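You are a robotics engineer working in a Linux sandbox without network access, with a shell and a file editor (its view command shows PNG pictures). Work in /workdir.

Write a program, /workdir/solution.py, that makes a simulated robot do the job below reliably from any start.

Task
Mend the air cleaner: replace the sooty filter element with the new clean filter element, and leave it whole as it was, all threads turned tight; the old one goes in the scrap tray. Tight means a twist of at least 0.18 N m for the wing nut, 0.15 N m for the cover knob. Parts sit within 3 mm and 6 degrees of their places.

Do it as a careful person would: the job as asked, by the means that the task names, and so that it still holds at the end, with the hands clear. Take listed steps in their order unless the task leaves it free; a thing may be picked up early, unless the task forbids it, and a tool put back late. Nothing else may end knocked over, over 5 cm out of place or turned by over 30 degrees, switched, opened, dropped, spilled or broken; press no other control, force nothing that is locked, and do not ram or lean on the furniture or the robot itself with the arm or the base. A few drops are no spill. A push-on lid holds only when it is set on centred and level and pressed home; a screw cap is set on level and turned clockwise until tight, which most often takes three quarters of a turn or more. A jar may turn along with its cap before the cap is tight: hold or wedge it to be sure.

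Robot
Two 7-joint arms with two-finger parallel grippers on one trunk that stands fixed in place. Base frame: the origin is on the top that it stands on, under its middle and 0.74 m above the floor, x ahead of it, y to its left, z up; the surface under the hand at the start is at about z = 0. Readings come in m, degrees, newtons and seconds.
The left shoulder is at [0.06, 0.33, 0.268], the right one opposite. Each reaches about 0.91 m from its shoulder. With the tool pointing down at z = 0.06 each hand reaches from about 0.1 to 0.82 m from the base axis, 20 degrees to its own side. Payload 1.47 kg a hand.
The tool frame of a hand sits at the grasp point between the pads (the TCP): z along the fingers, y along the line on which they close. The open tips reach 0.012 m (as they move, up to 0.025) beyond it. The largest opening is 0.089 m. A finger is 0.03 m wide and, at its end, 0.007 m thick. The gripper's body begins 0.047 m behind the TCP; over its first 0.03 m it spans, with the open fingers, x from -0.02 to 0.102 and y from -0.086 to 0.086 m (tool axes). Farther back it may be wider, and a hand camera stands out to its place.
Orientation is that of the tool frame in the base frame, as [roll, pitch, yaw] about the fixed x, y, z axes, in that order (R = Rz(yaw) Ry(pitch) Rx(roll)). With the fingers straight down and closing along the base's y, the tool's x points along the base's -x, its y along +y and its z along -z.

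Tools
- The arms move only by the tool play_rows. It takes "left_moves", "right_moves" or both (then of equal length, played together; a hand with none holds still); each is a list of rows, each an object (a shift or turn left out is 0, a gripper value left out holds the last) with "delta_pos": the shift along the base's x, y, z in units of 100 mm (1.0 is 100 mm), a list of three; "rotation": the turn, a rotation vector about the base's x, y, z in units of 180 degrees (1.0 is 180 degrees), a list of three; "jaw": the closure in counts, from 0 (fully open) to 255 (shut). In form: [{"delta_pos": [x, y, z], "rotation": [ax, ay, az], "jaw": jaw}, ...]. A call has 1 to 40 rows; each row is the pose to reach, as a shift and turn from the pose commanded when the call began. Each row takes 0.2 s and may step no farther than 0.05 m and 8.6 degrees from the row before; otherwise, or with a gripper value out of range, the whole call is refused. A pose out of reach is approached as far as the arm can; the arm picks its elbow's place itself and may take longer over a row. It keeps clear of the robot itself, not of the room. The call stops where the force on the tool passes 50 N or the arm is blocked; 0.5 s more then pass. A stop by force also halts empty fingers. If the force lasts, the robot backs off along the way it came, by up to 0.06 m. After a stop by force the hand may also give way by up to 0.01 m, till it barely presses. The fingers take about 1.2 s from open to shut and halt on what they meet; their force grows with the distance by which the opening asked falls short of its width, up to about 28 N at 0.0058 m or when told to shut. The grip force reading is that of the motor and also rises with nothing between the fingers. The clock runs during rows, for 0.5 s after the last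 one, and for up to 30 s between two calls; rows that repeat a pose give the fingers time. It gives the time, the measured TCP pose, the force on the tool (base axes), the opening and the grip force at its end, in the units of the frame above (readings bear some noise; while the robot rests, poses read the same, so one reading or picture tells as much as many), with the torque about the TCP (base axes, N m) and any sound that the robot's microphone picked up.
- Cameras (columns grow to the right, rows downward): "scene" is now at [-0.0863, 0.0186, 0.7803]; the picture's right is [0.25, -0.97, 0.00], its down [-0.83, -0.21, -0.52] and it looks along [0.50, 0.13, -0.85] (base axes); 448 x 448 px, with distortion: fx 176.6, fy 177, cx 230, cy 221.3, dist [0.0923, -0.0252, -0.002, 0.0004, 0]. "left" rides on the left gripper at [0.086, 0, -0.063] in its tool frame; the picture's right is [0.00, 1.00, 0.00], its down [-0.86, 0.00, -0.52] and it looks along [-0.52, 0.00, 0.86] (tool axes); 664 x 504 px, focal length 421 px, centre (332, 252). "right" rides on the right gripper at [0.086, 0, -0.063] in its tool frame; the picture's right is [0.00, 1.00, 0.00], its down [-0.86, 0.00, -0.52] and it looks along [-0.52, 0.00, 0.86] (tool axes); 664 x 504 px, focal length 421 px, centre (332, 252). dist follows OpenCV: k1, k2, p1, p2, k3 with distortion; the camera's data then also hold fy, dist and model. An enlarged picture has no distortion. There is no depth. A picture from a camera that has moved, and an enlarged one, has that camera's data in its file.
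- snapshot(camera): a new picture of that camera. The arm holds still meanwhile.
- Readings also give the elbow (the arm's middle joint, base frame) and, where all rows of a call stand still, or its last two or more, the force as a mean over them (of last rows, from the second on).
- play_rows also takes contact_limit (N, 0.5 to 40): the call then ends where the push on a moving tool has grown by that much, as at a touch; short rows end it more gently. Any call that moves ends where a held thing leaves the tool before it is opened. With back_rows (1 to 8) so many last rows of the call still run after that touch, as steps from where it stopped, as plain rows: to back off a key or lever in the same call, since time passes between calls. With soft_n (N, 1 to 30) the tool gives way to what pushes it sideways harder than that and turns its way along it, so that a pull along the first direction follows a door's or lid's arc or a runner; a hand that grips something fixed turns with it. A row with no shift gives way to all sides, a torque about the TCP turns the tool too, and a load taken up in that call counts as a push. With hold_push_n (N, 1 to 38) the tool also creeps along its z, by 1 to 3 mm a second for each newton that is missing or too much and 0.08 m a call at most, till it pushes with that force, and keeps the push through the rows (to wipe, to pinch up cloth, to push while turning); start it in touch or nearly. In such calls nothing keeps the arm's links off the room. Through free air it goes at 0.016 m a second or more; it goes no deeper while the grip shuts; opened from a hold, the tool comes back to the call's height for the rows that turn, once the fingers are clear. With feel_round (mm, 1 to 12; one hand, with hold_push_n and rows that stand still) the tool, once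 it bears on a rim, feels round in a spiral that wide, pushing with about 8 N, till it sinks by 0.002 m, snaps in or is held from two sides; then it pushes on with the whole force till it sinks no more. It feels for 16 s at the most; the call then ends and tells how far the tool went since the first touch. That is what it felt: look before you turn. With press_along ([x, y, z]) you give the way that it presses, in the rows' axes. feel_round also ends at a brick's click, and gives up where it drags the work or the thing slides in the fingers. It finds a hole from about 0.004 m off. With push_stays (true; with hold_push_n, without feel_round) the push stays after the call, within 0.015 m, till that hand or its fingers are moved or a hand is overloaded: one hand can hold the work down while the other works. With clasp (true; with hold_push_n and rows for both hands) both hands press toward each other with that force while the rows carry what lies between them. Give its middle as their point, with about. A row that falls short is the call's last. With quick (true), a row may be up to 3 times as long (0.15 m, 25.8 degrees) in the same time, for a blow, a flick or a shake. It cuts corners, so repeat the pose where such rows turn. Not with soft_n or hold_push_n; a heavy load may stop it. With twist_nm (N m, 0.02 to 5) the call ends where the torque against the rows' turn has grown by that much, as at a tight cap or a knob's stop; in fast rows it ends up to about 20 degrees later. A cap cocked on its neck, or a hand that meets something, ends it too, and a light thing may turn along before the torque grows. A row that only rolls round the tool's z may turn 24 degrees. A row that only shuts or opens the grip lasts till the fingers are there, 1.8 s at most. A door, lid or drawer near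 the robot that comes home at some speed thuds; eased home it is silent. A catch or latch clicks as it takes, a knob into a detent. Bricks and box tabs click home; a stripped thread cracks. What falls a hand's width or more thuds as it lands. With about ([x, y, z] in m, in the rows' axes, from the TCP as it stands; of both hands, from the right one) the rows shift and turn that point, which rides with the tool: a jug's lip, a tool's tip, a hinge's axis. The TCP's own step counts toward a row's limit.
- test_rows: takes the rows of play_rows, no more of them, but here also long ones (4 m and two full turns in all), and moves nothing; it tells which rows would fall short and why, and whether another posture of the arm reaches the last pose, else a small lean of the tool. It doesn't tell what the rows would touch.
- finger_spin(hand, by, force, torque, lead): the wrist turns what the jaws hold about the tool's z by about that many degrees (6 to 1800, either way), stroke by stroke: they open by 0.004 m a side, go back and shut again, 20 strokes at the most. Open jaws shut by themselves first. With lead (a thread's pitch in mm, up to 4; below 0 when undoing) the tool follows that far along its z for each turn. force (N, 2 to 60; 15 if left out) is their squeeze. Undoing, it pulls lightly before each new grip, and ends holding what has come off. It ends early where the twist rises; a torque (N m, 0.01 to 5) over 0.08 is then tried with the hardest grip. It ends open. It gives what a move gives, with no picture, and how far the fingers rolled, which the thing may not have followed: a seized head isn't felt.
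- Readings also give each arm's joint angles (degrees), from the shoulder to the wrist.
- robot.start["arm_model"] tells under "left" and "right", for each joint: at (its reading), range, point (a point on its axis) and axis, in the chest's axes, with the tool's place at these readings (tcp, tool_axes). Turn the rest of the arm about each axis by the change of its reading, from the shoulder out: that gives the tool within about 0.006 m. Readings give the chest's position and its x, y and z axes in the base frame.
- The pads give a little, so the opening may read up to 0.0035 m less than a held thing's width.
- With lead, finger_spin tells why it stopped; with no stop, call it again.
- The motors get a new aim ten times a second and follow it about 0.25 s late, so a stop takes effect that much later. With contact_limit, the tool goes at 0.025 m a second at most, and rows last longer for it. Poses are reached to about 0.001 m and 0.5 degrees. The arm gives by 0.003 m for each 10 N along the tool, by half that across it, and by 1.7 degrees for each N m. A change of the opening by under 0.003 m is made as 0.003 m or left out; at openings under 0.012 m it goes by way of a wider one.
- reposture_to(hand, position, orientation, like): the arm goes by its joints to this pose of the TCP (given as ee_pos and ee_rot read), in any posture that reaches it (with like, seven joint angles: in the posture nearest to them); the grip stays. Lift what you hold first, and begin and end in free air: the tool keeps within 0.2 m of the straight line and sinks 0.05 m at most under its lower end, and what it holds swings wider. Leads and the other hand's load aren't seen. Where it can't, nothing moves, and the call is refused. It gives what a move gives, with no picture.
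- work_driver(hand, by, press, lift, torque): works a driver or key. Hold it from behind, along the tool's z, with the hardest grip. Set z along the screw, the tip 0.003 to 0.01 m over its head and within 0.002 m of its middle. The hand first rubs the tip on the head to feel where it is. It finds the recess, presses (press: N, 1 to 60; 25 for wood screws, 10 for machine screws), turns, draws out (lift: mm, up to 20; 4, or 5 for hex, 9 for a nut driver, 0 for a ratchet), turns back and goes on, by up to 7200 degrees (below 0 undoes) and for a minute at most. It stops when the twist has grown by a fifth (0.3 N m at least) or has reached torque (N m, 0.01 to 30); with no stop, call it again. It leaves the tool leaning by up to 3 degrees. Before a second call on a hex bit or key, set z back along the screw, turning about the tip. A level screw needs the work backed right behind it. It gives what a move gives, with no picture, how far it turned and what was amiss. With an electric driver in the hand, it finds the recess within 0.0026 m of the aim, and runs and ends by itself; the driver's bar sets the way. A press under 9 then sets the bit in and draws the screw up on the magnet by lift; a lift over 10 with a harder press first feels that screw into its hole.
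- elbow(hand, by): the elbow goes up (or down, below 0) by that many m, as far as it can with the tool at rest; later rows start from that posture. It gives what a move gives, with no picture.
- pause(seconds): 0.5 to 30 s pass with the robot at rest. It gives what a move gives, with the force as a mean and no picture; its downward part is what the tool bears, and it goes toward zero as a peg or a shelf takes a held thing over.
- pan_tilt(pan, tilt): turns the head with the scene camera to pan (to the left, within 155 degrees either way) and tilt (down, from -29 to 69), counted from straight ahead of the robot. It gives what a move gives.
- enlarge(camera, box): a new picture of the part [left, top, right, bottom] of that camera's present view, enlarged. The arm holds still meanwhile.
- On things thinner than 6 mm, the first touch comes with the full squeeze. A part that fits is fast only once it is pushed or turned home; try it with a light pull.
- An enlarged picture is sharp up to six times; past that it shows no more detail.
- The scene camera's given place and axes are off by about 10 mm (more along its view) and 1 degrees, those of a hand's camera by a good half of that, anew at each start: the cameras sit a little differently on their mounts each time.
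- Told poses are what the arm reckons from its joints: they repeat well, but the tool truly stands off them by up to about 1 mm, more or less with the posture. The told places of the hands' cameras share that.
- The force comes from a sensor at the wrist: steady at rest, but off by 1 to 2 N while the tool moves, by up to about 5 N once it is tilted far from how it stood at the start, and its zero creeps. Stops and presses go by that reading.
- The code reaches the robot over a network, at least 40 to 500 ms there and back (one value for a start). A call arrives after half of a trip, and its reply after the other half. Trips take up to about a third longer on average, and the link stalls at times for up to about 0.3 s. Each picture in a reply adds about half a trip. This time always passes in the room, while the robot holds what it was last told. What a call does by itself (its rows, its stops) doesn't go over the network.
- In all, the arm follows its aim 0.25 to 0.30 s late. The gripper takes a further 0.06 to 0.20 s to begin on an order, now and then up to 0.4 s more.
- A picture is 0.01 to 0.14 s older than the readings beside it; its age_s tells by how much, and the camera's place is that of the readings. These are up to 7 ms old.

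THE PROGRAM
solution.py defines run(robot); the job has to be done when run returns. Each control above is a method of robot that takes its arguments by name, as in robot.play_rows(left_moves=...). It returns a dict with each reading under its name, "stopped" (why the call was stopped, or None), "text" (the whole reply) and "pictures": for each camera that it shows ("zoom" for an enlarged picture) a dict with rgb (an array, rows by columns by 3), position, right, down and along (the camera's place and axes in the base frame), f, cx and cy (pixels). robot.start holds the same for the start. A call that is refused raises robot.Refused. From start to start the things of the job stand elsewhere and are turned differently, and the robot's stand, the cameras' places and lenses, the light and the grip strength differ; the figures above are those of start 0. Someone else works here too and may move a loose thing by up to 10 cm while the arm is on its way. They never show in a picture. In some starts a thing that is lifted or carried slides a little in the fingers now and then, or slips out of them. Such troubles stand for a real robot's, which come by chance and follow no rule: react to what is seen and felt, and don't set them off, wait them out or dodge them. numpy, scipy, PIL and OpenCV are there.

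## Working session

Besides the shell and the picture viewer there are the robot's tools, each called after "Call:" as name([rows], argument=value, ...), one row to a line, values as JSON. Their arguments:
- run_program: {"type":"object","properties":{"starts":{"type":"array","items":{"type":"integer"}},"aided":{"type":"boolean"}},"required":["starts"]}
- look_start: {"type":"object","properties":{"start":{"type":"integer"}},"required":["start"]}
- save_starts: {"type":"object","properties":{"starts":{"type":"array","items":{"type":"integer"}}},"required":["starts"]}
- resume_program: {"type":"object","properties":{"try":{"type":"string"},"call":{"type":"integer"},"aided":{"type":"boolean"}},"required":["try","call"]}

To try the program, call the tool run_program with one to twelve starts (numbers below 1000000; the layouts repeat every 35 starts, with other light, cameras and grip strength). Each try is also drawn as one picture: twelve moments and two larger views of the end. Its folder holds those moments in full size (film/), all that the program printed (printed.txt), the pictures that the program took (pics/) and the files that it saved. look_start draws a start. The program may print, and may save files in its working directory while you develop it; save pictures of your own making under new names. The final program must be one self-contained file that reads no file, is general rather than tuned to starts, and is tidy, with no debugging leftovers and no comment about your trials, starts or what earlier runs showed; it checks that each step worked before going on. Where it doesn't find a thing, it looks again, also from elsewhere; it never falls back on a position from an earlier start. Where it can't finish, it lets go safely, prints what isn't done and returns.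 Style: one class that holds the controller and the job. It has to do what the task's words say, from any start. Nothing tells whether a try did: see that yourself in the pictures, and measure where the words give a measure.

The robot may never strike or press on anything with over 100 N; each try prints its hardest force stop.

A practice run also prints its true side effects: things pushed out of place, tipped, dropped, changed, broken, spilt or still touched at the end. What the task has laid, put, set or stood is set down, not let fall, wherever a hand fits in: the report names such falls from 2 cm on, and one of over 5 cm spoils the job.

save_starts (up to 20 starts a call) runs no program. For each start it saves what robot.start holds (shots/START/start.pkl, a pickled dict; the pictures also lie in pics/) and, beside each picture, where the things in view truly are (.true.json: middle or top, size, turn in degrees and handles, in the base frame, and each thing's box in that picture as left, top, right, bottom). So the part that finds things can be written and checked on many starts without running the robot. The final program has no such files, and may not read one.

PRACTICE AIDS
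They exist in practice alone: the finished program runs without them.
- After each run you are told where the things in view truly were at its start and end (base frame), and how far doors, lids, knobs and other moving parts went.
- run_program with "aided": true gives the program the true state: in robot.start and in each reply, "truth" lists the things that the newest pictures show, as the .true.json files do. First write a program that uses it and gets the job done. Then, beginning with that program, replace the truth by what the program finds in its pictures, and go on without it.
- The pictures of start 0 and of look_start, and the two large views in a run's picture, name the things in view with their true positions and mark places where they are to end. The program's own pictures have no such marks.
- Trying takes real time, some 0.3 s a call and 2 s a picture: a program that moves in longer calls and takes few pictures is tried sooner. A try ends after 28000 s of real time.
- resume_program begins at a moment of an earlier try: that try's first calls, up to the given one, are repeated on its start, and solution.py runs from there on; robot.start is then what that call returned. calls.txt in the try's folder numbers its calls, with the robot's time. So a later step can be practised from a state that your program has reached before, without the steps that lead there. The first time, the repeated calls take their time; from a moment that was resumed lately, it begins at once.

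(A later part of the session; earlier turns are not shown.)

```bash
cd /workdir; cat src/20_motion.py
```

```text
    # ------------------------------------------------------------------ geometry

    @staticmethod
    def wrap(angle, period=360.0):
        return (angle + period / 2) % period - period / 2

    @staticmethod
    def frame(x=0.0, y=0.0, z=0.0, yaw=0.0, pitch=0.0, roll=0.0):
        pose = np.eye(4)
        pose[:3, :3] = Rotation.from_euler("xyz", [roll, pitch, yaw], degrees=True).as_matrix()
        pose[:3, 3] = x, y, z
        return pose

    @staticmethod
    def numbers_of(pose):
        """The x, y, z, yaw, pitch and roll of a pose."""
        return np.append(pose[:3, 3], Rotation.from_matrix(pose[:3, :3]).as_euler("ZYX", degrees=True))

    @staticmethod
    def apply(pose, points):
        return np.asarray(points) @ pose[:3, :3].T + pose[:3, 3]

    @staticmethod
    def yaw_of(pose):
        return float(np.degrees(np.arctan2(pose[1, 0], pose[0, 0])))

    def tool_frame(self, station):
        return self.frame(*station, roll=180.0)

    @staticmethod
    def tip_reach(width):
        """How far the finger tips reach beyond the grasp point at this opening."""
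        return float(np.interp(width, [0.015, 0.03, 0.045, 0.06, 0.075, OPEN],
                               [0.0255, 0.0251, 0.0239, 0.0213, 0.0173, 0.0124]))

    # ------------------------------------------------------------------ model of the arms

    def build_arm(self, hand):
        model, start = self.robot.start["arm_model"][hand], self.robot.start
        chest = np.eye(4)
        chest[:3, :3], chest[:3, 3] = np.transpose(start["chest axes"]), start["chest position"]
        axes = np.array(model["axis"]) @ chest[:3, :3].T
        axes /= np.linalg.norm(axes, axis=1)[:, None]
        cross = np.cross(np.eye(3), axes[:, None])
        arm = self.arms[hand] = {
            "at": np.radians(model["at"]), "range": np.radians(model["range"]), "axes": axes,
            "points": self.apply(chest, model["point"]), "cross": cross, "cross2": cross @ cross,
            "tcp": self.apply(chest, model["tcp"]),
            "tool": chest[:3, :3] @ np.transpose(model["tool_axes"])}
        arm["range"][1, 0] = max(arm["range"][1, 0], np.radians(-80))
        turns, shifts = self.links(hand, np.radians([[0, 0, 0, 180, 0, 0, 0]]))
        balls = [(link, turns[0, link].T @ (arm["points"][1] + centre * [1, -SIDE[hand], 1]
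                                            - shifts[0, link]), radius)
                 for link, first, last, radius, count in ARM_BALLS
                 for centre in np.linspace(first, last, count)]
        arm["link"], arm["centres"], arm["radii"] = (np.array(column) for column in zip(*balls))

    def links(self, hand, postures):
        """Turn and shift of every link, for a batch of postures."""
        arm = self.arms[hand]
        angles = (postures - arm["at"])[:, :, None, None]
        own = np.eye(3) + np.sin(angles) * arm["cross"] + (1 - np.cos(angles)) * arm["cross2"]
        steps = arm["points"][:, :, None] - own @ arm["points"][:, :, None]
        turns, shifts = np.empty((len(postures), 8, 3, 3)), np.zeros((len(postures), 8, 3))
        turns[:, 0] = np.eye(3)
        for joint in range(7):
            shifts[:, joint + 1] = shifts[:, joint] + (turns[:, joint] @ steps[:, joint])[..., 0]
            turns[:, joint + 1] = turns[:, joint] @ own[:, joint]
        return turns, shifts

    def step_towards(self, hand, postures, stations):
        """The smallest joint motion towards each station, which is the one that the arm takes."""
        arm = self.arms[hand]
        turns, shifts = self.links(hand, postures)
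        tcp = turns[:, 7] @ arm["tcp"] + shifts[:, 7]
        axes = (turns[:, :7] @ arm["axes"][:, :, None])[..., 0]
        points = (turns[:, :7] @ arm["points"][:, :, None])[..., 0] + shifts[:, :7]
        jacobian = np.concatenate([np.cross(axes, tcp[:, None] - points), axes], axis=2)
        cos, sin = np.cos(np.radians(stations[:, 3])), np.sin(np.radians(stations[:, 3]))
        wanted = np.zeros((len(postures), 3, 3))
        wanted[:, 0, 0], wanted[:, 0, 1], wanted[:, 2, 2] = cos, sin, -1
        wanted[:, 1, 0], wanted[:, 1, 1] = sin, -cos
        twist = Rotation.from_matrix(wanted @ (turns[:, 7] @ arm["tool"]).transpose(0, 2, 1))
        error = np.concatenate([stations[:, :3] - tcp, twist.as_rotvec()], axis=1)
        gram = jacobian.transpose(0, 2, 1) @ jacobian + 1e-5 * np.eye(6)
        step = (jacobian @ np.linalg.solve(gram, error[:, :, None]))[..., 0]
        step /= np.maximum(1, np.abs(step).max(axis=1) / 0.7)[:, None]
        return postures + step, np.linalg.norm(error[:, :3], axis=1)

    def postures_at(self, hand, stations, count):
        """Random postures with the elbow up at each station, and the station that each is for."""
        index = np.repeat(np.arange(len(stations)), count)
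        goals = np.asarray(stations, float)[index]
        postures = USUAL_POSTURE + POSTURE_SPREAD * self.random.normal(size=(len(goals), 7))
        away = goals[:, :2] - self.arms[hand]["points"][1, :2]
        postures[:, 0] += np.arctan2(away[:, 1], away[:, 0]) * self.arms[hand]["axes"][0, 2]
        for _ in range(14):
            postures, error = self.step_towards(hand, postures, goals)
        postures = self.wrap(postures - USUAL_POSTURE, 2 * np.pi) + USUAL_POSTURE
        low, high = self.arms[hand]["range"].T
        good = (error < 5e-4) & np.all((postures > low) & (postures < high), axis=1)
        good &= (np.abs(postures[:, 2]) < 1.9) & (postures[:, 3] > 0.4)
        return postures[good], index[good]

    def hand_balls(self, width, load=None):
        """The hand at this opening, with what it holds, as balls in the tool frame."""
        reach, balls = self.tip_reach(width), list(HAND_BALLS)
        for side in (1, -1):
            balls += [(0, side * (0.044 + width / 3), -0.062, 0.017),
                      (0, side * (width / 2 + 0.009), reach - 0.04, 0.019),
                      (0.008, side * (width / 2 + 0.004), reach - 0.011, 0.011),
                      (-0.008, side * (width / 2 + 0.004), reach - 0.011, 0.011)]
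        if load:
            name, pose = load
            length, breadth, height = PARTS[name]["size"]
            radius = min(breadth, height + 0.01) / 2
            spread = [np.linspace(radius - half, half - radius, 3 if half > 1.5 * radius else 1)
                      for half in (length / 2, breadth / 2)]
            balls += [(*self.apply(pose, (x, y, min(radius, height / 2))), 1.15 * radius)
                      for x, y in itertools.product(*spread)]
        return np.array(balls)

    def balls(self, hand, postures, tool_balls):
        arm = self.arms[hand]
        turns, shifts = self.links(hand, postures)
        link = np.concatenate([arm["link"], np.full(len(tool_balls), 7)])
        local = np.concatenate([arm["centres"], tool_balls[:, :3] @ arm["tool"].T + arm["tcp"]])
        centres = np.concatenate([local[link == k] @ turns[:, k].transpose(0, 2, 1)
                                  + shifts[:, k, None] for k in range(8)], axis=1)
        return centres, np.concatenate([arm["radii"], tool_balls[:, 3]]), link

    def balls_now(self, hand, posture=None):
        posture = self.posture(hand) if posture is None else posture
        centres, radii, link = self.balls(hand, posture[None], self.hand_balls(self.width(hand)))
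        return centres[0], radii, link

    # ------------------------------------------------------------------ clearance

    def room(self, ignore=(), held=()):
        """The mast and all known things as rounded boxes: pose, half sizes, rounding."""
        boxes = [(self.frame(*centre, pitch=lean), half, rounding)
                 for centre, half, rounding, lean in MAST]
        for name, pose in (*self.things.items(), *held):
            if name not in ignore:
                boxes += [(pose @ self.frame(*centre, roll=lean), half, rounding)
                          for centre, half, rounding, lean in self.boxes_of(name)]
        return boxes

    @staticmethod
    def boxes_of(name):
        if "boxes" in PARTS[name]:
            return PARTS[name]["boxes"]
        length, breadth, height = PARTS[name]["size"]
        return [((0, 0, height / 2), (length / 2, breadth / 2, height / 2), 0.0, 0)]

    @staticmethod
    def box_distance(points, box):
        pose, half, rounding = box
        local = (points - pose[:3, 3].astype(points.dtype)) @ pose[:3, :3].astype(points.dtype)
        outside = np.maximum(np.abs(local) - np.asarray(half, points.dtype), 0)
        return np.sqrt(np.einsum("...i,...i->...", outside, outside)) - rounding

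    @staticmethod
    def ball_gaps(centres, radii, others, other_radii):
        squares = (np.einsum("...i,...i->...", centres, centres)[..., None]
                   + np.einsum("...i,...i->...", others, others)[..., None, :]
                   - 2 * centres @ np.swapaxes(others, -1, -2))
        gaps = np.sqrt(np.maximum(squares, 0)) - (radii[:, None] + other_radii).astype(np.float32)
        return gaps.reshape(len(centres), -1).min(axis=1)

    def clearance(self, hand, postures, tool_balls, ignore=(), other_posture=None):
        """The least gap to the room and the robot in each posture; joint limits count as gaps."""
        centres, radii, link = self.balls(hand, postures, tool_balls)
        centres = centres.astype(np.float32)
        low, high = self.arms[hand]["range"].T
        gaps = np.minimum(postures - low, high - postures) * [0.1, 0.1, 0.1, 0.2, 0.1, 0.1, 0.1]
        gap = gaps.min(axis=1) - 0.002
        moving, far, near = link >= 2, link >= 5, link <= 3
        flat = np.ascontiguousarray(centres[:, moving])
        for box in self.room(ignore):
            gap = np.minimum(gap, (self.box_distance(flat, box) - radii[moving]).min(axis=1))
        limbs = moving & (link < 7)
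        gap = np.minimum(gap, (centres[:, limbs, 2] - radii[limbs]).min(axis=1) - 0.1)
        gap = np.minimum(gap, self.ball_gaps(centres[:, far], radii[far],
                                             centres[:, near], radii[near]))
        others, other_radii, _ = self.balls_now(self.other(hand), other_posture)
        return np.minimum(gap, self.ball_gaps(flat, radii[moving], others.astype(np.float32),
                                              other_radii))

    @staticmethod
    def judge(gaps, leaving):
        """The least gap and the cost of each track. An arm may leave a place that is too narrow."""
        if leaving:
            fading = np.maximum(0, 1 - np.arange(len(gaps)) / 6)[:, None]
            gaps = gaps + fading * np.maximum(0, 3 * SCANT - gaps[0])
        crowding = np.maximum(0, 1 - gaps / AMPLE) ** 2
        return gaps.min(axis=0), 10 * (crowding.mean(axis=0) + crowding.max(axis=0))

    def rehearse(self, hand, postures, paths, tool_balls, ignore=(), other_posture=None,
                 leaving=False):
        """Follow a batch of paths in thought: the last postures, least gaps and costs."""
        track, jerk = [postures], [np.zeros(len(postures))]
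        for begin, end in zip(paths.transpose(1, 0, 2), paths.transpose(1, 0, 2)[1:]):
            count = int(np.ceil(np.abs((end - begin) / [0.035, 0.035, 0.04, 20]).max() - 1e-6))
            for share in np.arange(1, count + 1) / max(count, 1):
                for _ in range(2):
                    postures, error = self.step_towards(hand, postures,
                                                        begin + share * (end - begin))
                swing = np.abs(postures - track[-1])[:, :6].max(axis=1)
                jerk.append(np.maximum(swing / 0.55, error / 0.015))
                track.append(postures)
        gaps = self.clearance(hand, np.concatenate(track), tool_balls, ignore, other_posture)
        gaps = np.minimum(gaps.reshape(len(track), -1), 0.05 * (1 - np.array(jerk)))
        return postures, *self.judge(gaps, leaving)

    # ------------------------------------------------------------------ commands

    def call(self, control, **arguments):
        reply = getattr(self.robot, control)(**arguments)
        if "time" in reply:
            self.state.update(reply)
        return reply

    @staticmethod
    def other(hand):
        return "left" if hand == "right" else "right"

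    def posture(self, hand):
        return np.radians(self.state[hand + "_joint angles"])

    def width(self, hand):
        return self.state[hand + "_width"]

    def force(self, hand):
        return np.array(self.state[hand + "_wrist_force"])

    def tool(self, hand):
        roll, pitch, yaw = self.state[hand + "_ee_rot"]
        return self.frame(*self.state[hand + "_ee_pos"], yaw, pitch, roll)

    def station(self, hand):
        """The station that the hand was last sent to."""
        aim = self.aim[hand]
        return np.array([*aim[:3, 3], self.yaw_of(aim), -np.degrees(np.arcsin(aim[2, 0]))])

    def play(self, hand, steps, **options):
        """Play a row for each step, which is a station or an opening of the jaws; tell whether
        all of them were reached."""
        for first in range(0, len(steps), 40):
            origin = pose = self.aim[hand]
            rows, last = [], np.zeros(3)
            for step in steps[first:first + 40]:
                pose = pose if np.isscalar(step) else self.tool_frame(step)
                turn = Rotation.from_matrix(pose[:3, :3] @ origin[:3, :3].T).as_rotvec() / np.pi
                if np.linalg.norm(turn - last) > 1:
                    turn *= 1 - 2 / np.linalg.norm(turn)
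                last = turn
                rows.append({"delta_pos": (10 * (pose[:3, 3] - origin[:3, 3])).round(6).tolist(),
                             "rotation": turn.round(6).tolist()})
                if np.isscalar(step):
                    rows[-1]["jaw"] = int(np.clip(round(255 * (1 - step / OPEN)), 0, 255))
            reply = self.call("play_rows", **{hand + "_moves": rows}, **options)
            if reply["stopped"] or "out of reach" in reply["text"]:
                self.aim[hand] = self.tool(hand)
                return False
            self.aim[hand] = pose
        return True

    @staticmethod
    def line(begin, end, step=0.04, turn=8.0):
        begin, end = (np.append(station, 0.0)[:5] for station in (begin, end))
        span = end - begin
        count = int(np.ceil(max(np.linalg.norm(span[:3]) / step, np.hypot(*span[3:]) / turn, 1)))
        return [begin + span * k / count for k in range(1, count + 1)]

    def move(self, hand, station, step=0.04, **options):
        """Go straight to a station, turning the short way round."""
        here, goal = self.station(hand), np.array(station, float)
        goal[3] = here[3] + self.wrap(goal[3] - here[3])
        return self.play(hand, self.line(here, goal, step), **options)

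    def move_to_height(self, hand, z, **options):
        goal = self.station(hand)
        goal[2] = z
        return self.move(hand, goal, **options)

    def set_jaws(self, hand, width):
        self.play(hand, [width])
        return self.width(hand)

    def reposture(self, hand, station, posture):
        try:
            reply = self.call("reposture_to", hand=hand, position=np.asarray(station)[:3].tolist(),
                              orientation=[180.0, 0.0, float(self.wrap(station[3]))],
                              like=np.degrees(posture).tolist())
        except self.robot.Refused:
            return False
        self.aim[hand] = self.tool(hand) if reply["stopped"] else self.tool_frame(station)
        return not reply["stopped"]

    # ------------------------------------------------------------------ planning

    def best_postures(self, hand, options, tool_balls, ignore=(), height=None, other_posture=None):
        """Postures from which the options can be done, best first: option, posture, gap, cost."""
        tops = options[:, 0].copy()
        if height:
            tops[:, 2] = np.maximum(tops[:, 2], height)
        postures, index = self.postures_at(hand, tops, max(12, 120 // len(options)))
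        if not len(index):
            return []
        paths = np.concatenate([tops[:, None], options], axis=1)[index]
        _, gaps, costs = self.rehearse(hand, postures, paths, tool_balls, ignore, other_posture)
        costs += 0.5 * np.abs(postures[:, [2, 4, 6]]) @ [1, 1, 0.5]
        return [(index[k], postures[k], gaps[k], costs[k]) for k in np.argsort(costs)
                if gaps[k] > SCANT]

    def best_route(self, hand, options, prices, tool_balls, ignore, lifts, bends):
        """The best way by rows to the start of one of the options: cost, gap, option, path."""
        here, paths, index = self.station(hand)[:4], [], []
        for k, option in enumerate(options):
            short = self.wrap(option[0, 3] - here[3])
            across = np.array([here[1] - option[0, 1], option[0, 0] - here[0], 0, 0])
            across /= max(np.linalg.norm(across), 0.1)
            for turn, lift, bend in itertools.product(
                    (short, short - np.copysign(360, short)), lifts, bends):
                if abs(turn) < 300:
                    goal = option + [0, 0, 0, here[3] + turn - option[0, 3]]
                    high = np.array([here, (here + goal[0]) / 2 + bend * across, goal[0]])
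                    high[:, 2] = max(here[2], goal[0, 2]) + lift
                    paths.append(np.concatenate([[here], high, goal[:1]]))
                    index.append((k, goal))
        paths, goals = np.array(paths), np.array([goal for _, goal in index])
        postures = np.tile(self.posture(hand), (len(paths), 1))
        postures, gaps, costs = self.rehearse(hand, postures, paths, tool_balls, leaving=True)
        _, end_gaps, end_costs = self.rehearse(hand, postures, goals, tool_balls, ignore)
        legs = np.diff(paths, axis=1)
        costs += np.maximum(np.linalg.norm(legs[..., :3], axis=2) / 0.2,
                            np.abs(legs[..., 3]) / 40).sum(axis=1) / 2
        costs += end_costs + np.array([prices[k] for k, _ in index])
        costs += np.abs(postures[:, [2, 4]]).sum(axis=1)
        gaps = np.minimum(gaps, end_gaps)
        best = np.argmin(costs + 1e3 * (gaps < SCANT))
        return costs[best], gaps[best], index[best][0], paths[best]

    def follow(self, hand, path):
        """Rise, cross and sink along a route."""
        if path[1, 2] > path[0, 2] + 1e-3 and not self.move(hand, path[1]):
            return False
        offset = [0, 0, 0, self.station(hand)[3] - path[1, 3]]
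        crossing = self.line(self.station(hand), path[2] + offset) + self.line(path[2] + offset,
                                                                                path[3] + offset)
        if not self.play(hand, crossing):
            return False
        return path[3, 2] < path[4, 2] + 1e-3 or self.move(hand, path[4])

    def change_posture(self, hand, choices, options, tool_balls, height):
        """Go by the joints, above everything on the table, to one of the chosen postures."""
        here = self.station(hand)[:4]
        top = np.array([here[0], here[1], max(here[2], height), here[3]])
        _, gaps, _ = self.rehearse(hand, self.posture(hand)[None], np.array([[here, top]]),
                                   tool_balls, leaving=True)
        if gaps[0] > 0 and top[2] > here[2] + 1e-3:
            self.move(hand, top)
        choices = choices[:40]
        start, goals = self.posture(hand), np.array([choice[1] for choice in choices])
        sweeps = np.linspace(start, goals, 25)
        gaps = self.clearance(hand, sweeps.reshape(-1, 7), tool_balls).reshape(sweeps.shape[:2])
        gaps, costs = self.judge(gaps, True)
        costs += [choice[3] for choice in choices] + 0.5 * np.abs(goals - start).sum(axis=1)
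        costs += 3 * (np.abs(goals[:, 1]) < 0.14)
        for k in [k for k in np.argsort(costs) if gaps[k] > SCANT][:4]:
            goal = options[choices[k][0], 0].copy()
            goal[2] = max(goal[2], height)
            if self.reposture(hand, goal, goals[k]):
                return True
        return False

    def approach(self, hand, options, width=None, ignore=(), prices=None):
        """Take the hand to the first station of one of the options, each a short path that it has
        to be able to follow from there. Returns the option's number, or None."""
        options = np.array(options, float)
        prices = np.zeros(len(options)) if prices is None else prices
        load = self.loads[hand]
        tool_balls = self.hand_balls(self.width(hand) if width is None else width, load)
        height = SAFE_Z + (max(0.0, load[1][2, 3] - 0.025) if load else 0.0)
        for attempt in range(4):
            route = self.best_route(hand, options, prices, tool_balls, ignore, (0, 0.06), (0,))
            if route[1] < 0.6 * AMPLE:
                route = self.best_route(hand, options, prices, tool_balls, ignore,
                                        (0, 0.06, 0.15), (0, 0.1, -0.1, 0.2, -0.2))
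            cost, gap, k, path = route
            if gap < (0.6 * AMPLE if attempt == 0 else SCANT):
                choices = self.best_postures(hand, options, tool_balls, ignore, height)
                choices = [(*choice[:3], choice[3] + prices[choice[0]]) for choice in choices]
                choices.sort(key=lambda choice: choice[3])
                if choices and (gap < SCANT or choices[0][3] + 7 < cost):
                    if self.change_posture(hand, choices, options, tool_balls, height):
                        continue
                if gap < SCANT:
                    if not choices:
                        return None
                    continue
            if self.follow(hand, path):
                return k
            if load and not self.holds(hand):
                return None
        return None

    def swing_to(self, hand, stations):
        """Take an empty hand to one of some high stations, in a roomy posture."""
        options = np.array(stations, float)[:, None]
        tool_balls = self.hand_balls(self.width(hand))
        choices = self.best_postures(hand, options, tool_balls)
        return (bool(choices) and self.change_posture(hand, choices, options, tool_balls, SAFE_Z)
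                or self.approach(hand, options) is not None)
```

```bash
cd /workdir; cat src/60_handling.py
```

```text
    # ------------------------------------------------------------------ taking parts

    def upright(self, pose, z=0.0):
        return self.frame(*pose[:2, 3], z, self.yaw_of(pose))

    def place_of(self, name):
        return self.things["cleaner"] @ self.stack[name] if name in self.stack else self.things[name]

    def grasp_paths(self, name, pose, on_cleaner):
        """For each way to take a part, the stations that the hand has to pass."""
        part, paths = PARTS[name], []
        x, y, z = pose[:3, 3] + (0, 0, part["grip"])
        hover = CLEAR_Z + part["grip"] if on_cleaner else z + 0.08
        for yaw in self.yaw_of(pose) + np.array(part["yaws"]):
            paths.append([(x, y, hover, yaw), (x, y, z, yaw)])
            if on_cleaner and "twist" in part:
                paths[-1] += [(x, y, z, yaw + 180), (x, y, hover, yaw + 180)]
        return np.array(paths)

    def effort(self, hand, paths, name, ignore):
        """How awkward the best of these paths is for an arm; infinite if it can follow none."""
        choices = self.best_postures(hand, np.array(paths), self.hand_balls(PARTS[name]["opening"]),
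                                     ignore, other_posture=self.rests.get(self.other(hand)))
        return choices[0][3] if choices else np.inf

    def effort_to_take(self, hand, name):
        on_cleaner = name in self.stack
        return self.effort(hand, self.grasp_paths(name, self.place_of(name), on_cleaner), name,
                           ("cleaner",) if on_cleaner else (name,))

    def sight_cleaner(self, view):
        """Measure the cleaner anew, since the arm's reckoning varies a little with its posture."""
        pose, merit = self.measure([view], [("cleaner", np.eye(4))], self.things["cleaner"],
                                   (0.003, 0.003, 0.002, 0.6, 0, 0), self.mounted() + view["held"])
        if merit > 0.5:
            self.things["cleaner"] = self.upright(pose)

    def sight_on_cleaner(self, view, name):
        """Measure the uppermost part on the cleaner; tell whether it shows about at its seat."""
        self.sight_cleaner(view)
        others = [(other, pose) for other, pose in self.mounted() if other != name]
        threaded = "twist" in PARTS[name]
        reach = ((0.0005, 0.0005, 0.004, PARTS[name]["period"] / 2, 0, 0) if threaded
                 else (0.004, 0.004, 0.005, 8, 3, 3))
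        pose, merit = self.measure([view], [(name, np.eye(4))], self.place_of(name), reach, others,
                                   ("cleaner",))
        if merit > SURE:
            self.stack[name] = np.linalg.inv(self.things["cleaner"]) @ pose
        return merit > SURE

    def sight_on_table(self, view, name):
        """Measure a thing that stands on the table; tell whether it shows about where expected."""
        turn = PARTS[name]["period"] / 2 if "twist" in PARTS[name] else 20
        pose, merit = self.measure([view], [(name, np.eye(4))], self.things[name],
                                   (0.016, 0.016, 0.0015, turn, 0, 0), view["held"])
        if merit > SURE:
            self.things[name] = self.upright(pose, self.things[name][2, 3])
        return merit > SURE

    def line_up(self, hand, name):
        """Bring the open hand over a part and look; returns the path to grasp it, or None."""
        part, on_cleaner = PARTS[name], name in self.stack
        prices = [0 if self.grasps.get(name, yaw) == yaw else 4 for yaw in part["yaws"]]
        for _ in range(4):
            paths = self.grasp_paths(name, self.place_of(name), on_cleaner)
            k = self.approach(hand, paths, part["opening"], ("cleaner",) if on_cleaner else (name,),
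                              prices)
            if k is None:
                return None
            self.set_jaws(hand, part["opening"])
            view = self.look(hand)
            if on_cleaner:
                if not self.sight_on_cleaner(view, name):
                    prices[k] += 10
                    continue
            elif not self.sight_on_table(view, name):
                self.find(hand, name)
                continue
            measured = self.grasp_paths(name, self.place_of(name), on_cleaner)
            turns = np.abs(self.wrap(measured[:, 0, 3] - paths[k, 0, 3]))
            k, path = turns.argmin(), measured[turns.argmin()]
            if turns[k] < 10 and np.linalg.norm(path[0, :2] - self.station(hand)[:2]) < 0.012:
                self.grasps[name] = part["yaws"][k]
                return path
        return None

    def take(self, hand, name):
        """Grasp a part and lift it, off its thread if it has one; tell whether the hand has it."""
        part, on_cleaner = PARTS[name], name in self.stack
        path = self.line_up(hand, name)
        if path is None:
            return False
        self.move(hand, path[0])
        self.move_to_height(hand, max(path[1, 2] + 0.045, 0.215 * on_cleaner))
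        taken = self.move(hand, path[1], step=0.005, contact_limit=6)
        if taken and on_cleaner and "twist" in part:
            taken = self.unscrew(hand, name)
        elif taken:
            taken = abs(self.set_jaws(hand, part.get("closed", 0.0)) - part["span"]) < 0.005
        if not taken:
            self.set_jaws(hand, part["opening"])
            self.move_to_height(hand, path[0, 2])
            return False
        held = self.frame(roll=180) @ self.frame(0, 0, -part["grip"], -self.grasps[name])
        self.loads[hand] = name, held
        (self.stack if on_cleaner else self.things).pop(name)
        self.move_to_height(hand, path[0, 2], step=0.01)
        return self.holds(hand)

    def holds(self, hand):
        """Whether the jaws still hold their load; a lost one is taken to lie under the hand."""
        name, held = self.loads[hand]
        if self.width(hand) > PARTS[name]["span"] - 0.006 and self.state[hand + "_grip_force"] > 4:
            return True
        self.loads[hand] = None
        self.things[name] = self.upright(self.tool(hand) @ held)
        return False

    def carry(self, hand, paths, ignore=(), prices=None):
        """Take the load to the start of one of the paths and see how it sits in the jaws there.
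        Returns the path's number and the view, or two None."""
        k = self.approach(hand, paths, ignore=ignore, prices=prices)
        if k is None or not self.holds(hand):
            return None, None
        view, (name, held), flip = self.look(hand), self.loads[hand], self.frame(roll=180)
        pose, merit = self.measure([view], [(name, flip @ held)], view["tool"] @ flip,
                                   (0.008, 0.0015, 0.008, 3, 12, 0))
        if merit > SURE:
            self.loads[hand] = name, np.linalg.inv(view["tool"]) @ pose @ flip @ held
            view["held"] = [(name, pose @ flip @ held)]
        return k, view

    # ------------------------------------------------------------------ setting parts down

    def station_for(self, hand, pose):
        """The station at which the load has this pose."""
        return self.numbers_of(pose @ np.linalg.inv(self.loads[hand][1]) @ self.frame(roll=180))[:5]

    def lower(self, hand, z, guarded):
        """Sink till the load touches, which is expected at height z. Returns how much higher it
        did; the last stretch is gone with a light touch."""
        sinking = self.station(hand)[2] < z + guarded or self.move_to_height(hand, z + guarded)
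        if sinking and self.move_to_height(hand, z + 0.006, step=0.004, contact_limit=4):
            self.move_to_height(hand, z - 0.005, step=0.002, contact_limit=3)
        return self.station(hand)[2] - z

    def let_go(self, hand, height):
        name, _ = self.loads[hand]
        self.set_jaws(hand, PARTS[name]["opening"])
        self.loads[hand] = None
        self.move_to_height(hand, self.station(hand)[2] + 0.025, step=0.015)
        self.move(hand, [*self.station(hand)[:2], height, self.station(hand)[3]])

    def set_down(self, hand, pose):
        """Stand the load on the table or in the tray, at a pose under the hand, and check it."""
        name, goal = self.loads[hand][0], self.station_for(hand, pose)
        self.move(hand, [*goal[:2], self.station(hand)[2], *goal[3:]])
        self.lower(hand, goal[2], 0.035)
        if not self.holds(hand):
            return False
        self.let_go(hand, goal[2] + 0.08)
        self.things[name] = pose
        return self.sight_on_table(self.look(hand), name)

    def drop_paths(self, name, poses):
        """The paths on which a hand looks at these places, and then sets a part down there."""
        paths = np.array([self.grasp_paths(name, pose, False)[0] for pose in poses])
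        paths[:, :, 3] += self.grasps.get(name, 0)
        paths[:, 0, 2] += 0.13
        return paths

    def set_aside(self, hand, shared=False):
        """Set the load down on bare table; if it is shared, where the other hand can take it."""
        name = self.loads[hand][0]
        spots = self.spots(SIDE if shared else [hand], name)
        for first in range(0, len(spots), 6):
            offers = [(self.frame(*spot, yaw - self.grasps[name]), price)
                      for spot, price in spots[first:first + 6] for yaw in range(0, 360, 45)]
            if shared:
                offers = self.within_reach(self.other(hand), name, offers)
            if not offers:
                continue
            poses, prices = zip(*offers)
            k, view = self.carry(hand, self.drop_paths(name, poses), prices=prices)
            if not self.loads[hand]:
                return False
            if view:
                self.note_table(view)
                cells, leeway = self.leeway(name)
                nearest = np.linalg.norm(cells - poses[k][:3, 3], axis=-1).argmin()
                return leeway.flat[nearest] > 0.004 and self.set_down(hand, poses[k])
        raise RuntimeError(f"there is no room to set the {name} down")

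    def within_reach(self, hand, name, offers):
        """Those of the offered poses at which a hand could take a part, priced by its effort."""
        paths = [self.grasp_paths(name, pose, False) for pose, _ in offers]
        choices = self.best_postures(hand, np.concatenate(paths),
                                     self.hand_balls(PARTS[name]["opening"]),
                                     other_posture=self.rests.get(self.other(hand)))
        efforts = {k // len(paths[0]): cost for k, _, _, cost in reversed(choices)}
        return [(offers[k][0], offers[k][1] + cost) for k, cost in efforts.items()]

    def tray_poses(self):
        return [self.things["tray"] @ self.frame(z=0.004, yaw=yaw + flip)
                for yaw in (0, 25, -25, 50, -50) for flip in (0, 180)]

    def scrap(self, hand):
        """Stand the load in the scrap tray."""
        name, before = self.loads[hand][0], self.things["tray"]
        prices = np.repeat([0, 1, 1, 3, 3], 2)
        k, view = self.carry(hand, self.drop_paths(name, self.tray_poses()), ("tray",), prices)
        if view is None:
            return False
        if not self.sight_on_table(view, "tray"):
            self.find(hand, "tray")
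            return False
        if abs(self.wrap(self.yaw_of(self.things["tray"]) - self.yaw_of(before))) > 25:
            return False
        return self.set_down(hand, self.tray_poses()[k])

    # ------------------------------------------------------------------ fitting parts

    def seat_of(self, name, yaw):
        """Where a part belongs on the cleaner; the sleeve has to follow the element."""
        below = self.stack.get("new element", np.eye(4)) if name == "sleeve" else np.eye(4)
        return self.things["cleaner"] @ self.upright(below, PARTS[name]["seat"]) @ self.frame(yaw=yaw)

    def fit(self, hand):
        """Put the load on the cleaner, screw it tight if it has a thread, and check how it sits."""
        name = self.loads[hand][0]
        part, threaded = PARTS[name], "twist" in PARTS[name]
        yaws = range(0, 360, 30) if threaded else (0, 180)
        paths = []
        for yaw in yaws:
            x, y, z, turn, _ = self.station_for(hand, self.seat_of(name, yaw))
            paths.append([(x, y, CLEAR_Z + part["grip"], turn), (x, y, z, turn)])
            paths[-1] += [(x, y, z, turn - 180)] if threaded else []
        prices = None if threaded or name == "new element" else (0, 8)
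        k, view = self.carry(hand, paths, ("cleaner",), prices)
        if view is None:
            return False
        self.sight_cleaner(view)
        seat = self.seat_of(name, yaws[k])
        goal = self.station_for(hand, seat)
        hover = self.station(hand)[2]
        self.move(hand, [*goal[:2], hover, *goal[3:]])
        start = goal[2] + (0.0045 if threaded else 0.0)
        short = self.lower(hand, start, 0.183 - part["seat"])
        if not self.holds(hand):
            return False
        if short > 0.003 or threaded and not self.screw_on(hand, name, seat):
            self.move_to_height(hand, hover, step=0.01)
            return False
        self.let_go(hand, CLEAR_Z + 0.02)
        self.stack[name] = np.linalg.inv(self.things["cleaner"]) @ seat
        if not self.sight_on_cleaner(self.look(hand), name):
            return False
        x, y, z, yaw, pitch, roll = self.numbers_of(self.stack[name])
        return threaded or (np.linalg.norm([x, y, z - part["seat"]]) < 0.0027
                            and np.linalg.norm([self.wrap(yaw, 180), pitch, roll]) < 4.5)

    # ------------------------------------------------------------------ threads

    def roll(self, hand, turn, lead=0.0, **options):
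        """Turn the hand about the upright through its grasp point, following a thread."""
        here = self.station(hand)[:4]
        goal = here + [0, 0, lead * turn / 360, turn]
        return self.play(hand, self.line(here, goal, turn=23), **options)

    def regrip(self, hand, name, start, turn):
        """Let go of a threaded part, roll back by about this turn to start, and shut the jaws."""
        here = self.station(hand)
        centred = [*start[:3], here[3]]
        back = [*start[:3], here[3] + turn + self.wrap(start[3] - here[3] - turn)]
        self.play(hand, [PARTS[name]["opening"], *self.line(here, centred),
                         *self.line(centred, back, turn=23), 0.0])

    def on_thread(self, hand):
        """Whether what the jaws hold resists a light pull."""
        before, z = self.force(hand)[2], self.station(hand)[2]
        self.move_to_height(hand, z + 0.003)
        resists = self.force(hand)[2] < before - 2.5
        resists = resists or not self.move_to_height(hand, z + 0.008, step=0.002, contact_limit=4)
        if resists:
            self.move_to_height(hand, z)
        return resists

    def unscrew(self, hand, name):
        """Undo a thread by half turns, till a light pull lifts the part."""
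        start = self.station(hand)[:4]
        self.set_jaws(hand, 0.0)
        for count in range(1, 25):
            self.roll(hand, 180, LEAD)
            if abs(self.width(hand) - PARTS[name]["span"]) > 0.006:
                return False
            if not self.on_thread(hand):
                self.strokes.setdefault(name, count)
                return True
            start[2] += LEAD / 2 * (count < 14)
            self.regrip(hand, name, start, -180)
        return False

    def twist(self, hand, readings):
        """The mean torque about the upright over a few readings."""
        total = 0.0
        for _ in range(readings):
            total += self.call("pause", seconds=0.5)[hand + "_ft_torque"][2]
        return total / readings

    def screw_on(self, hand, name, seat):
        """Start the load on its thread, run it down by half turns and tighten it."""
        idle = self.twist(hand, 6)
        first = self.station(hand)
        first[2] -= 0.0007
        circle = [self.station_for(hand, seat @ self.frame(yaw=-yaw)) for yaw in np.arange(0, 181, 7.5)]
        for station in circle:
            station[2] = first[2]
        for _ in range(2):
            self.play(hand, circle)
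            if self.on_thread(hand):
                break
            self.play(hand, [station + [0, 0, 0.002, 0, 0] for station in circle[::-1]])
        else:
            return False
        start = np.array([*seat[:2, 3], seat[2, 3] + PARTS[name]["grip"] + 0.001, first[3]])
        for count in range(2, 25):
            self.regrip(hand, name, start, 180)
            if self.roll(hand, -180, LEAD, twist_nm=0.12):
                continue
            while (left := 180 + self.wrap(self.station(hand)[3] - start[3] + 90) - 90) > 2:
                self.roll(hand, -min(left, 5))
                wanted = idle + PARTS[name]["twist"]
                if self.twist(hand, 2) > wanted and self.twist(hand, 4) > wanted - 0.02:
                    return True
        return False

    # ------------------------------------------------------------------ the job

    def choose_hand(self):
        """The arm that has the easier work at the cleaner and can do the most without help."""
        costs = {}
        for hand in SIDE:
            costs[hand] = sum(min(self.effort_to_take(hand, name), 200) for name in ("nut", "sleeve"))
            costs[hand] += min(self.effort_to_take(hand, "new element"), 12)
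            costs[hand] += min(self.effort_to_scrap(hand), 12)
            costs[hand] += 2 * max(0, 10 - len(self.spots([hand], "cover")))
        return min(costs, key=costs.get)

    def effort_to_scrap(self, hand):
        return self.effort(hand, self.drop_paths("old element", self.tray_poses()), "old element",
                           ("tray",))

    def transfer(self, name, hand, deliver):
        """Have a hand take a part and deliver it; the other passes on what is out of its reach."""
        for _ in range(10):
            taker = next((holder for holder in SIDE if self.loads[holder]), None)
            if taker is None:
                efforts = {hand: self.effort_to_take(hand, name)}
                if efforts[hand] > 15:
                    efforts[self.other(hand)] = self.effort_to_take(self.other(hand), name) + 12
                taker = min(efforts, key=efforts.get)
                self.take_turn(taker)
                if not self.take(taker, name):
                    continue
            if taker != hand:
                self.set_aside(taker, shared=True)
            elif deliver(hand):
                return
        raise RuntimeError(f"the {name} could not be moved to its place")

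    def mend(self):
        self.survey()
        for hand in SIDE:
            self.rest(hand)
        hand = self.choose_hand()
        for name in reversed(AS_FOUND[1:]):
            self.transfer(name, hand, self.set_aside)
        efforts = {arm: self.effort_to_scrap(arm) + 12 * (arm != hand) for arm in SIDE}
        self.transfer("old element", min(efforts, key=efforts.get), self.scrap)
        for name in AS_LEFT:
            self.transfer(name, hand, self.fit)
        self.rest(hand)
```

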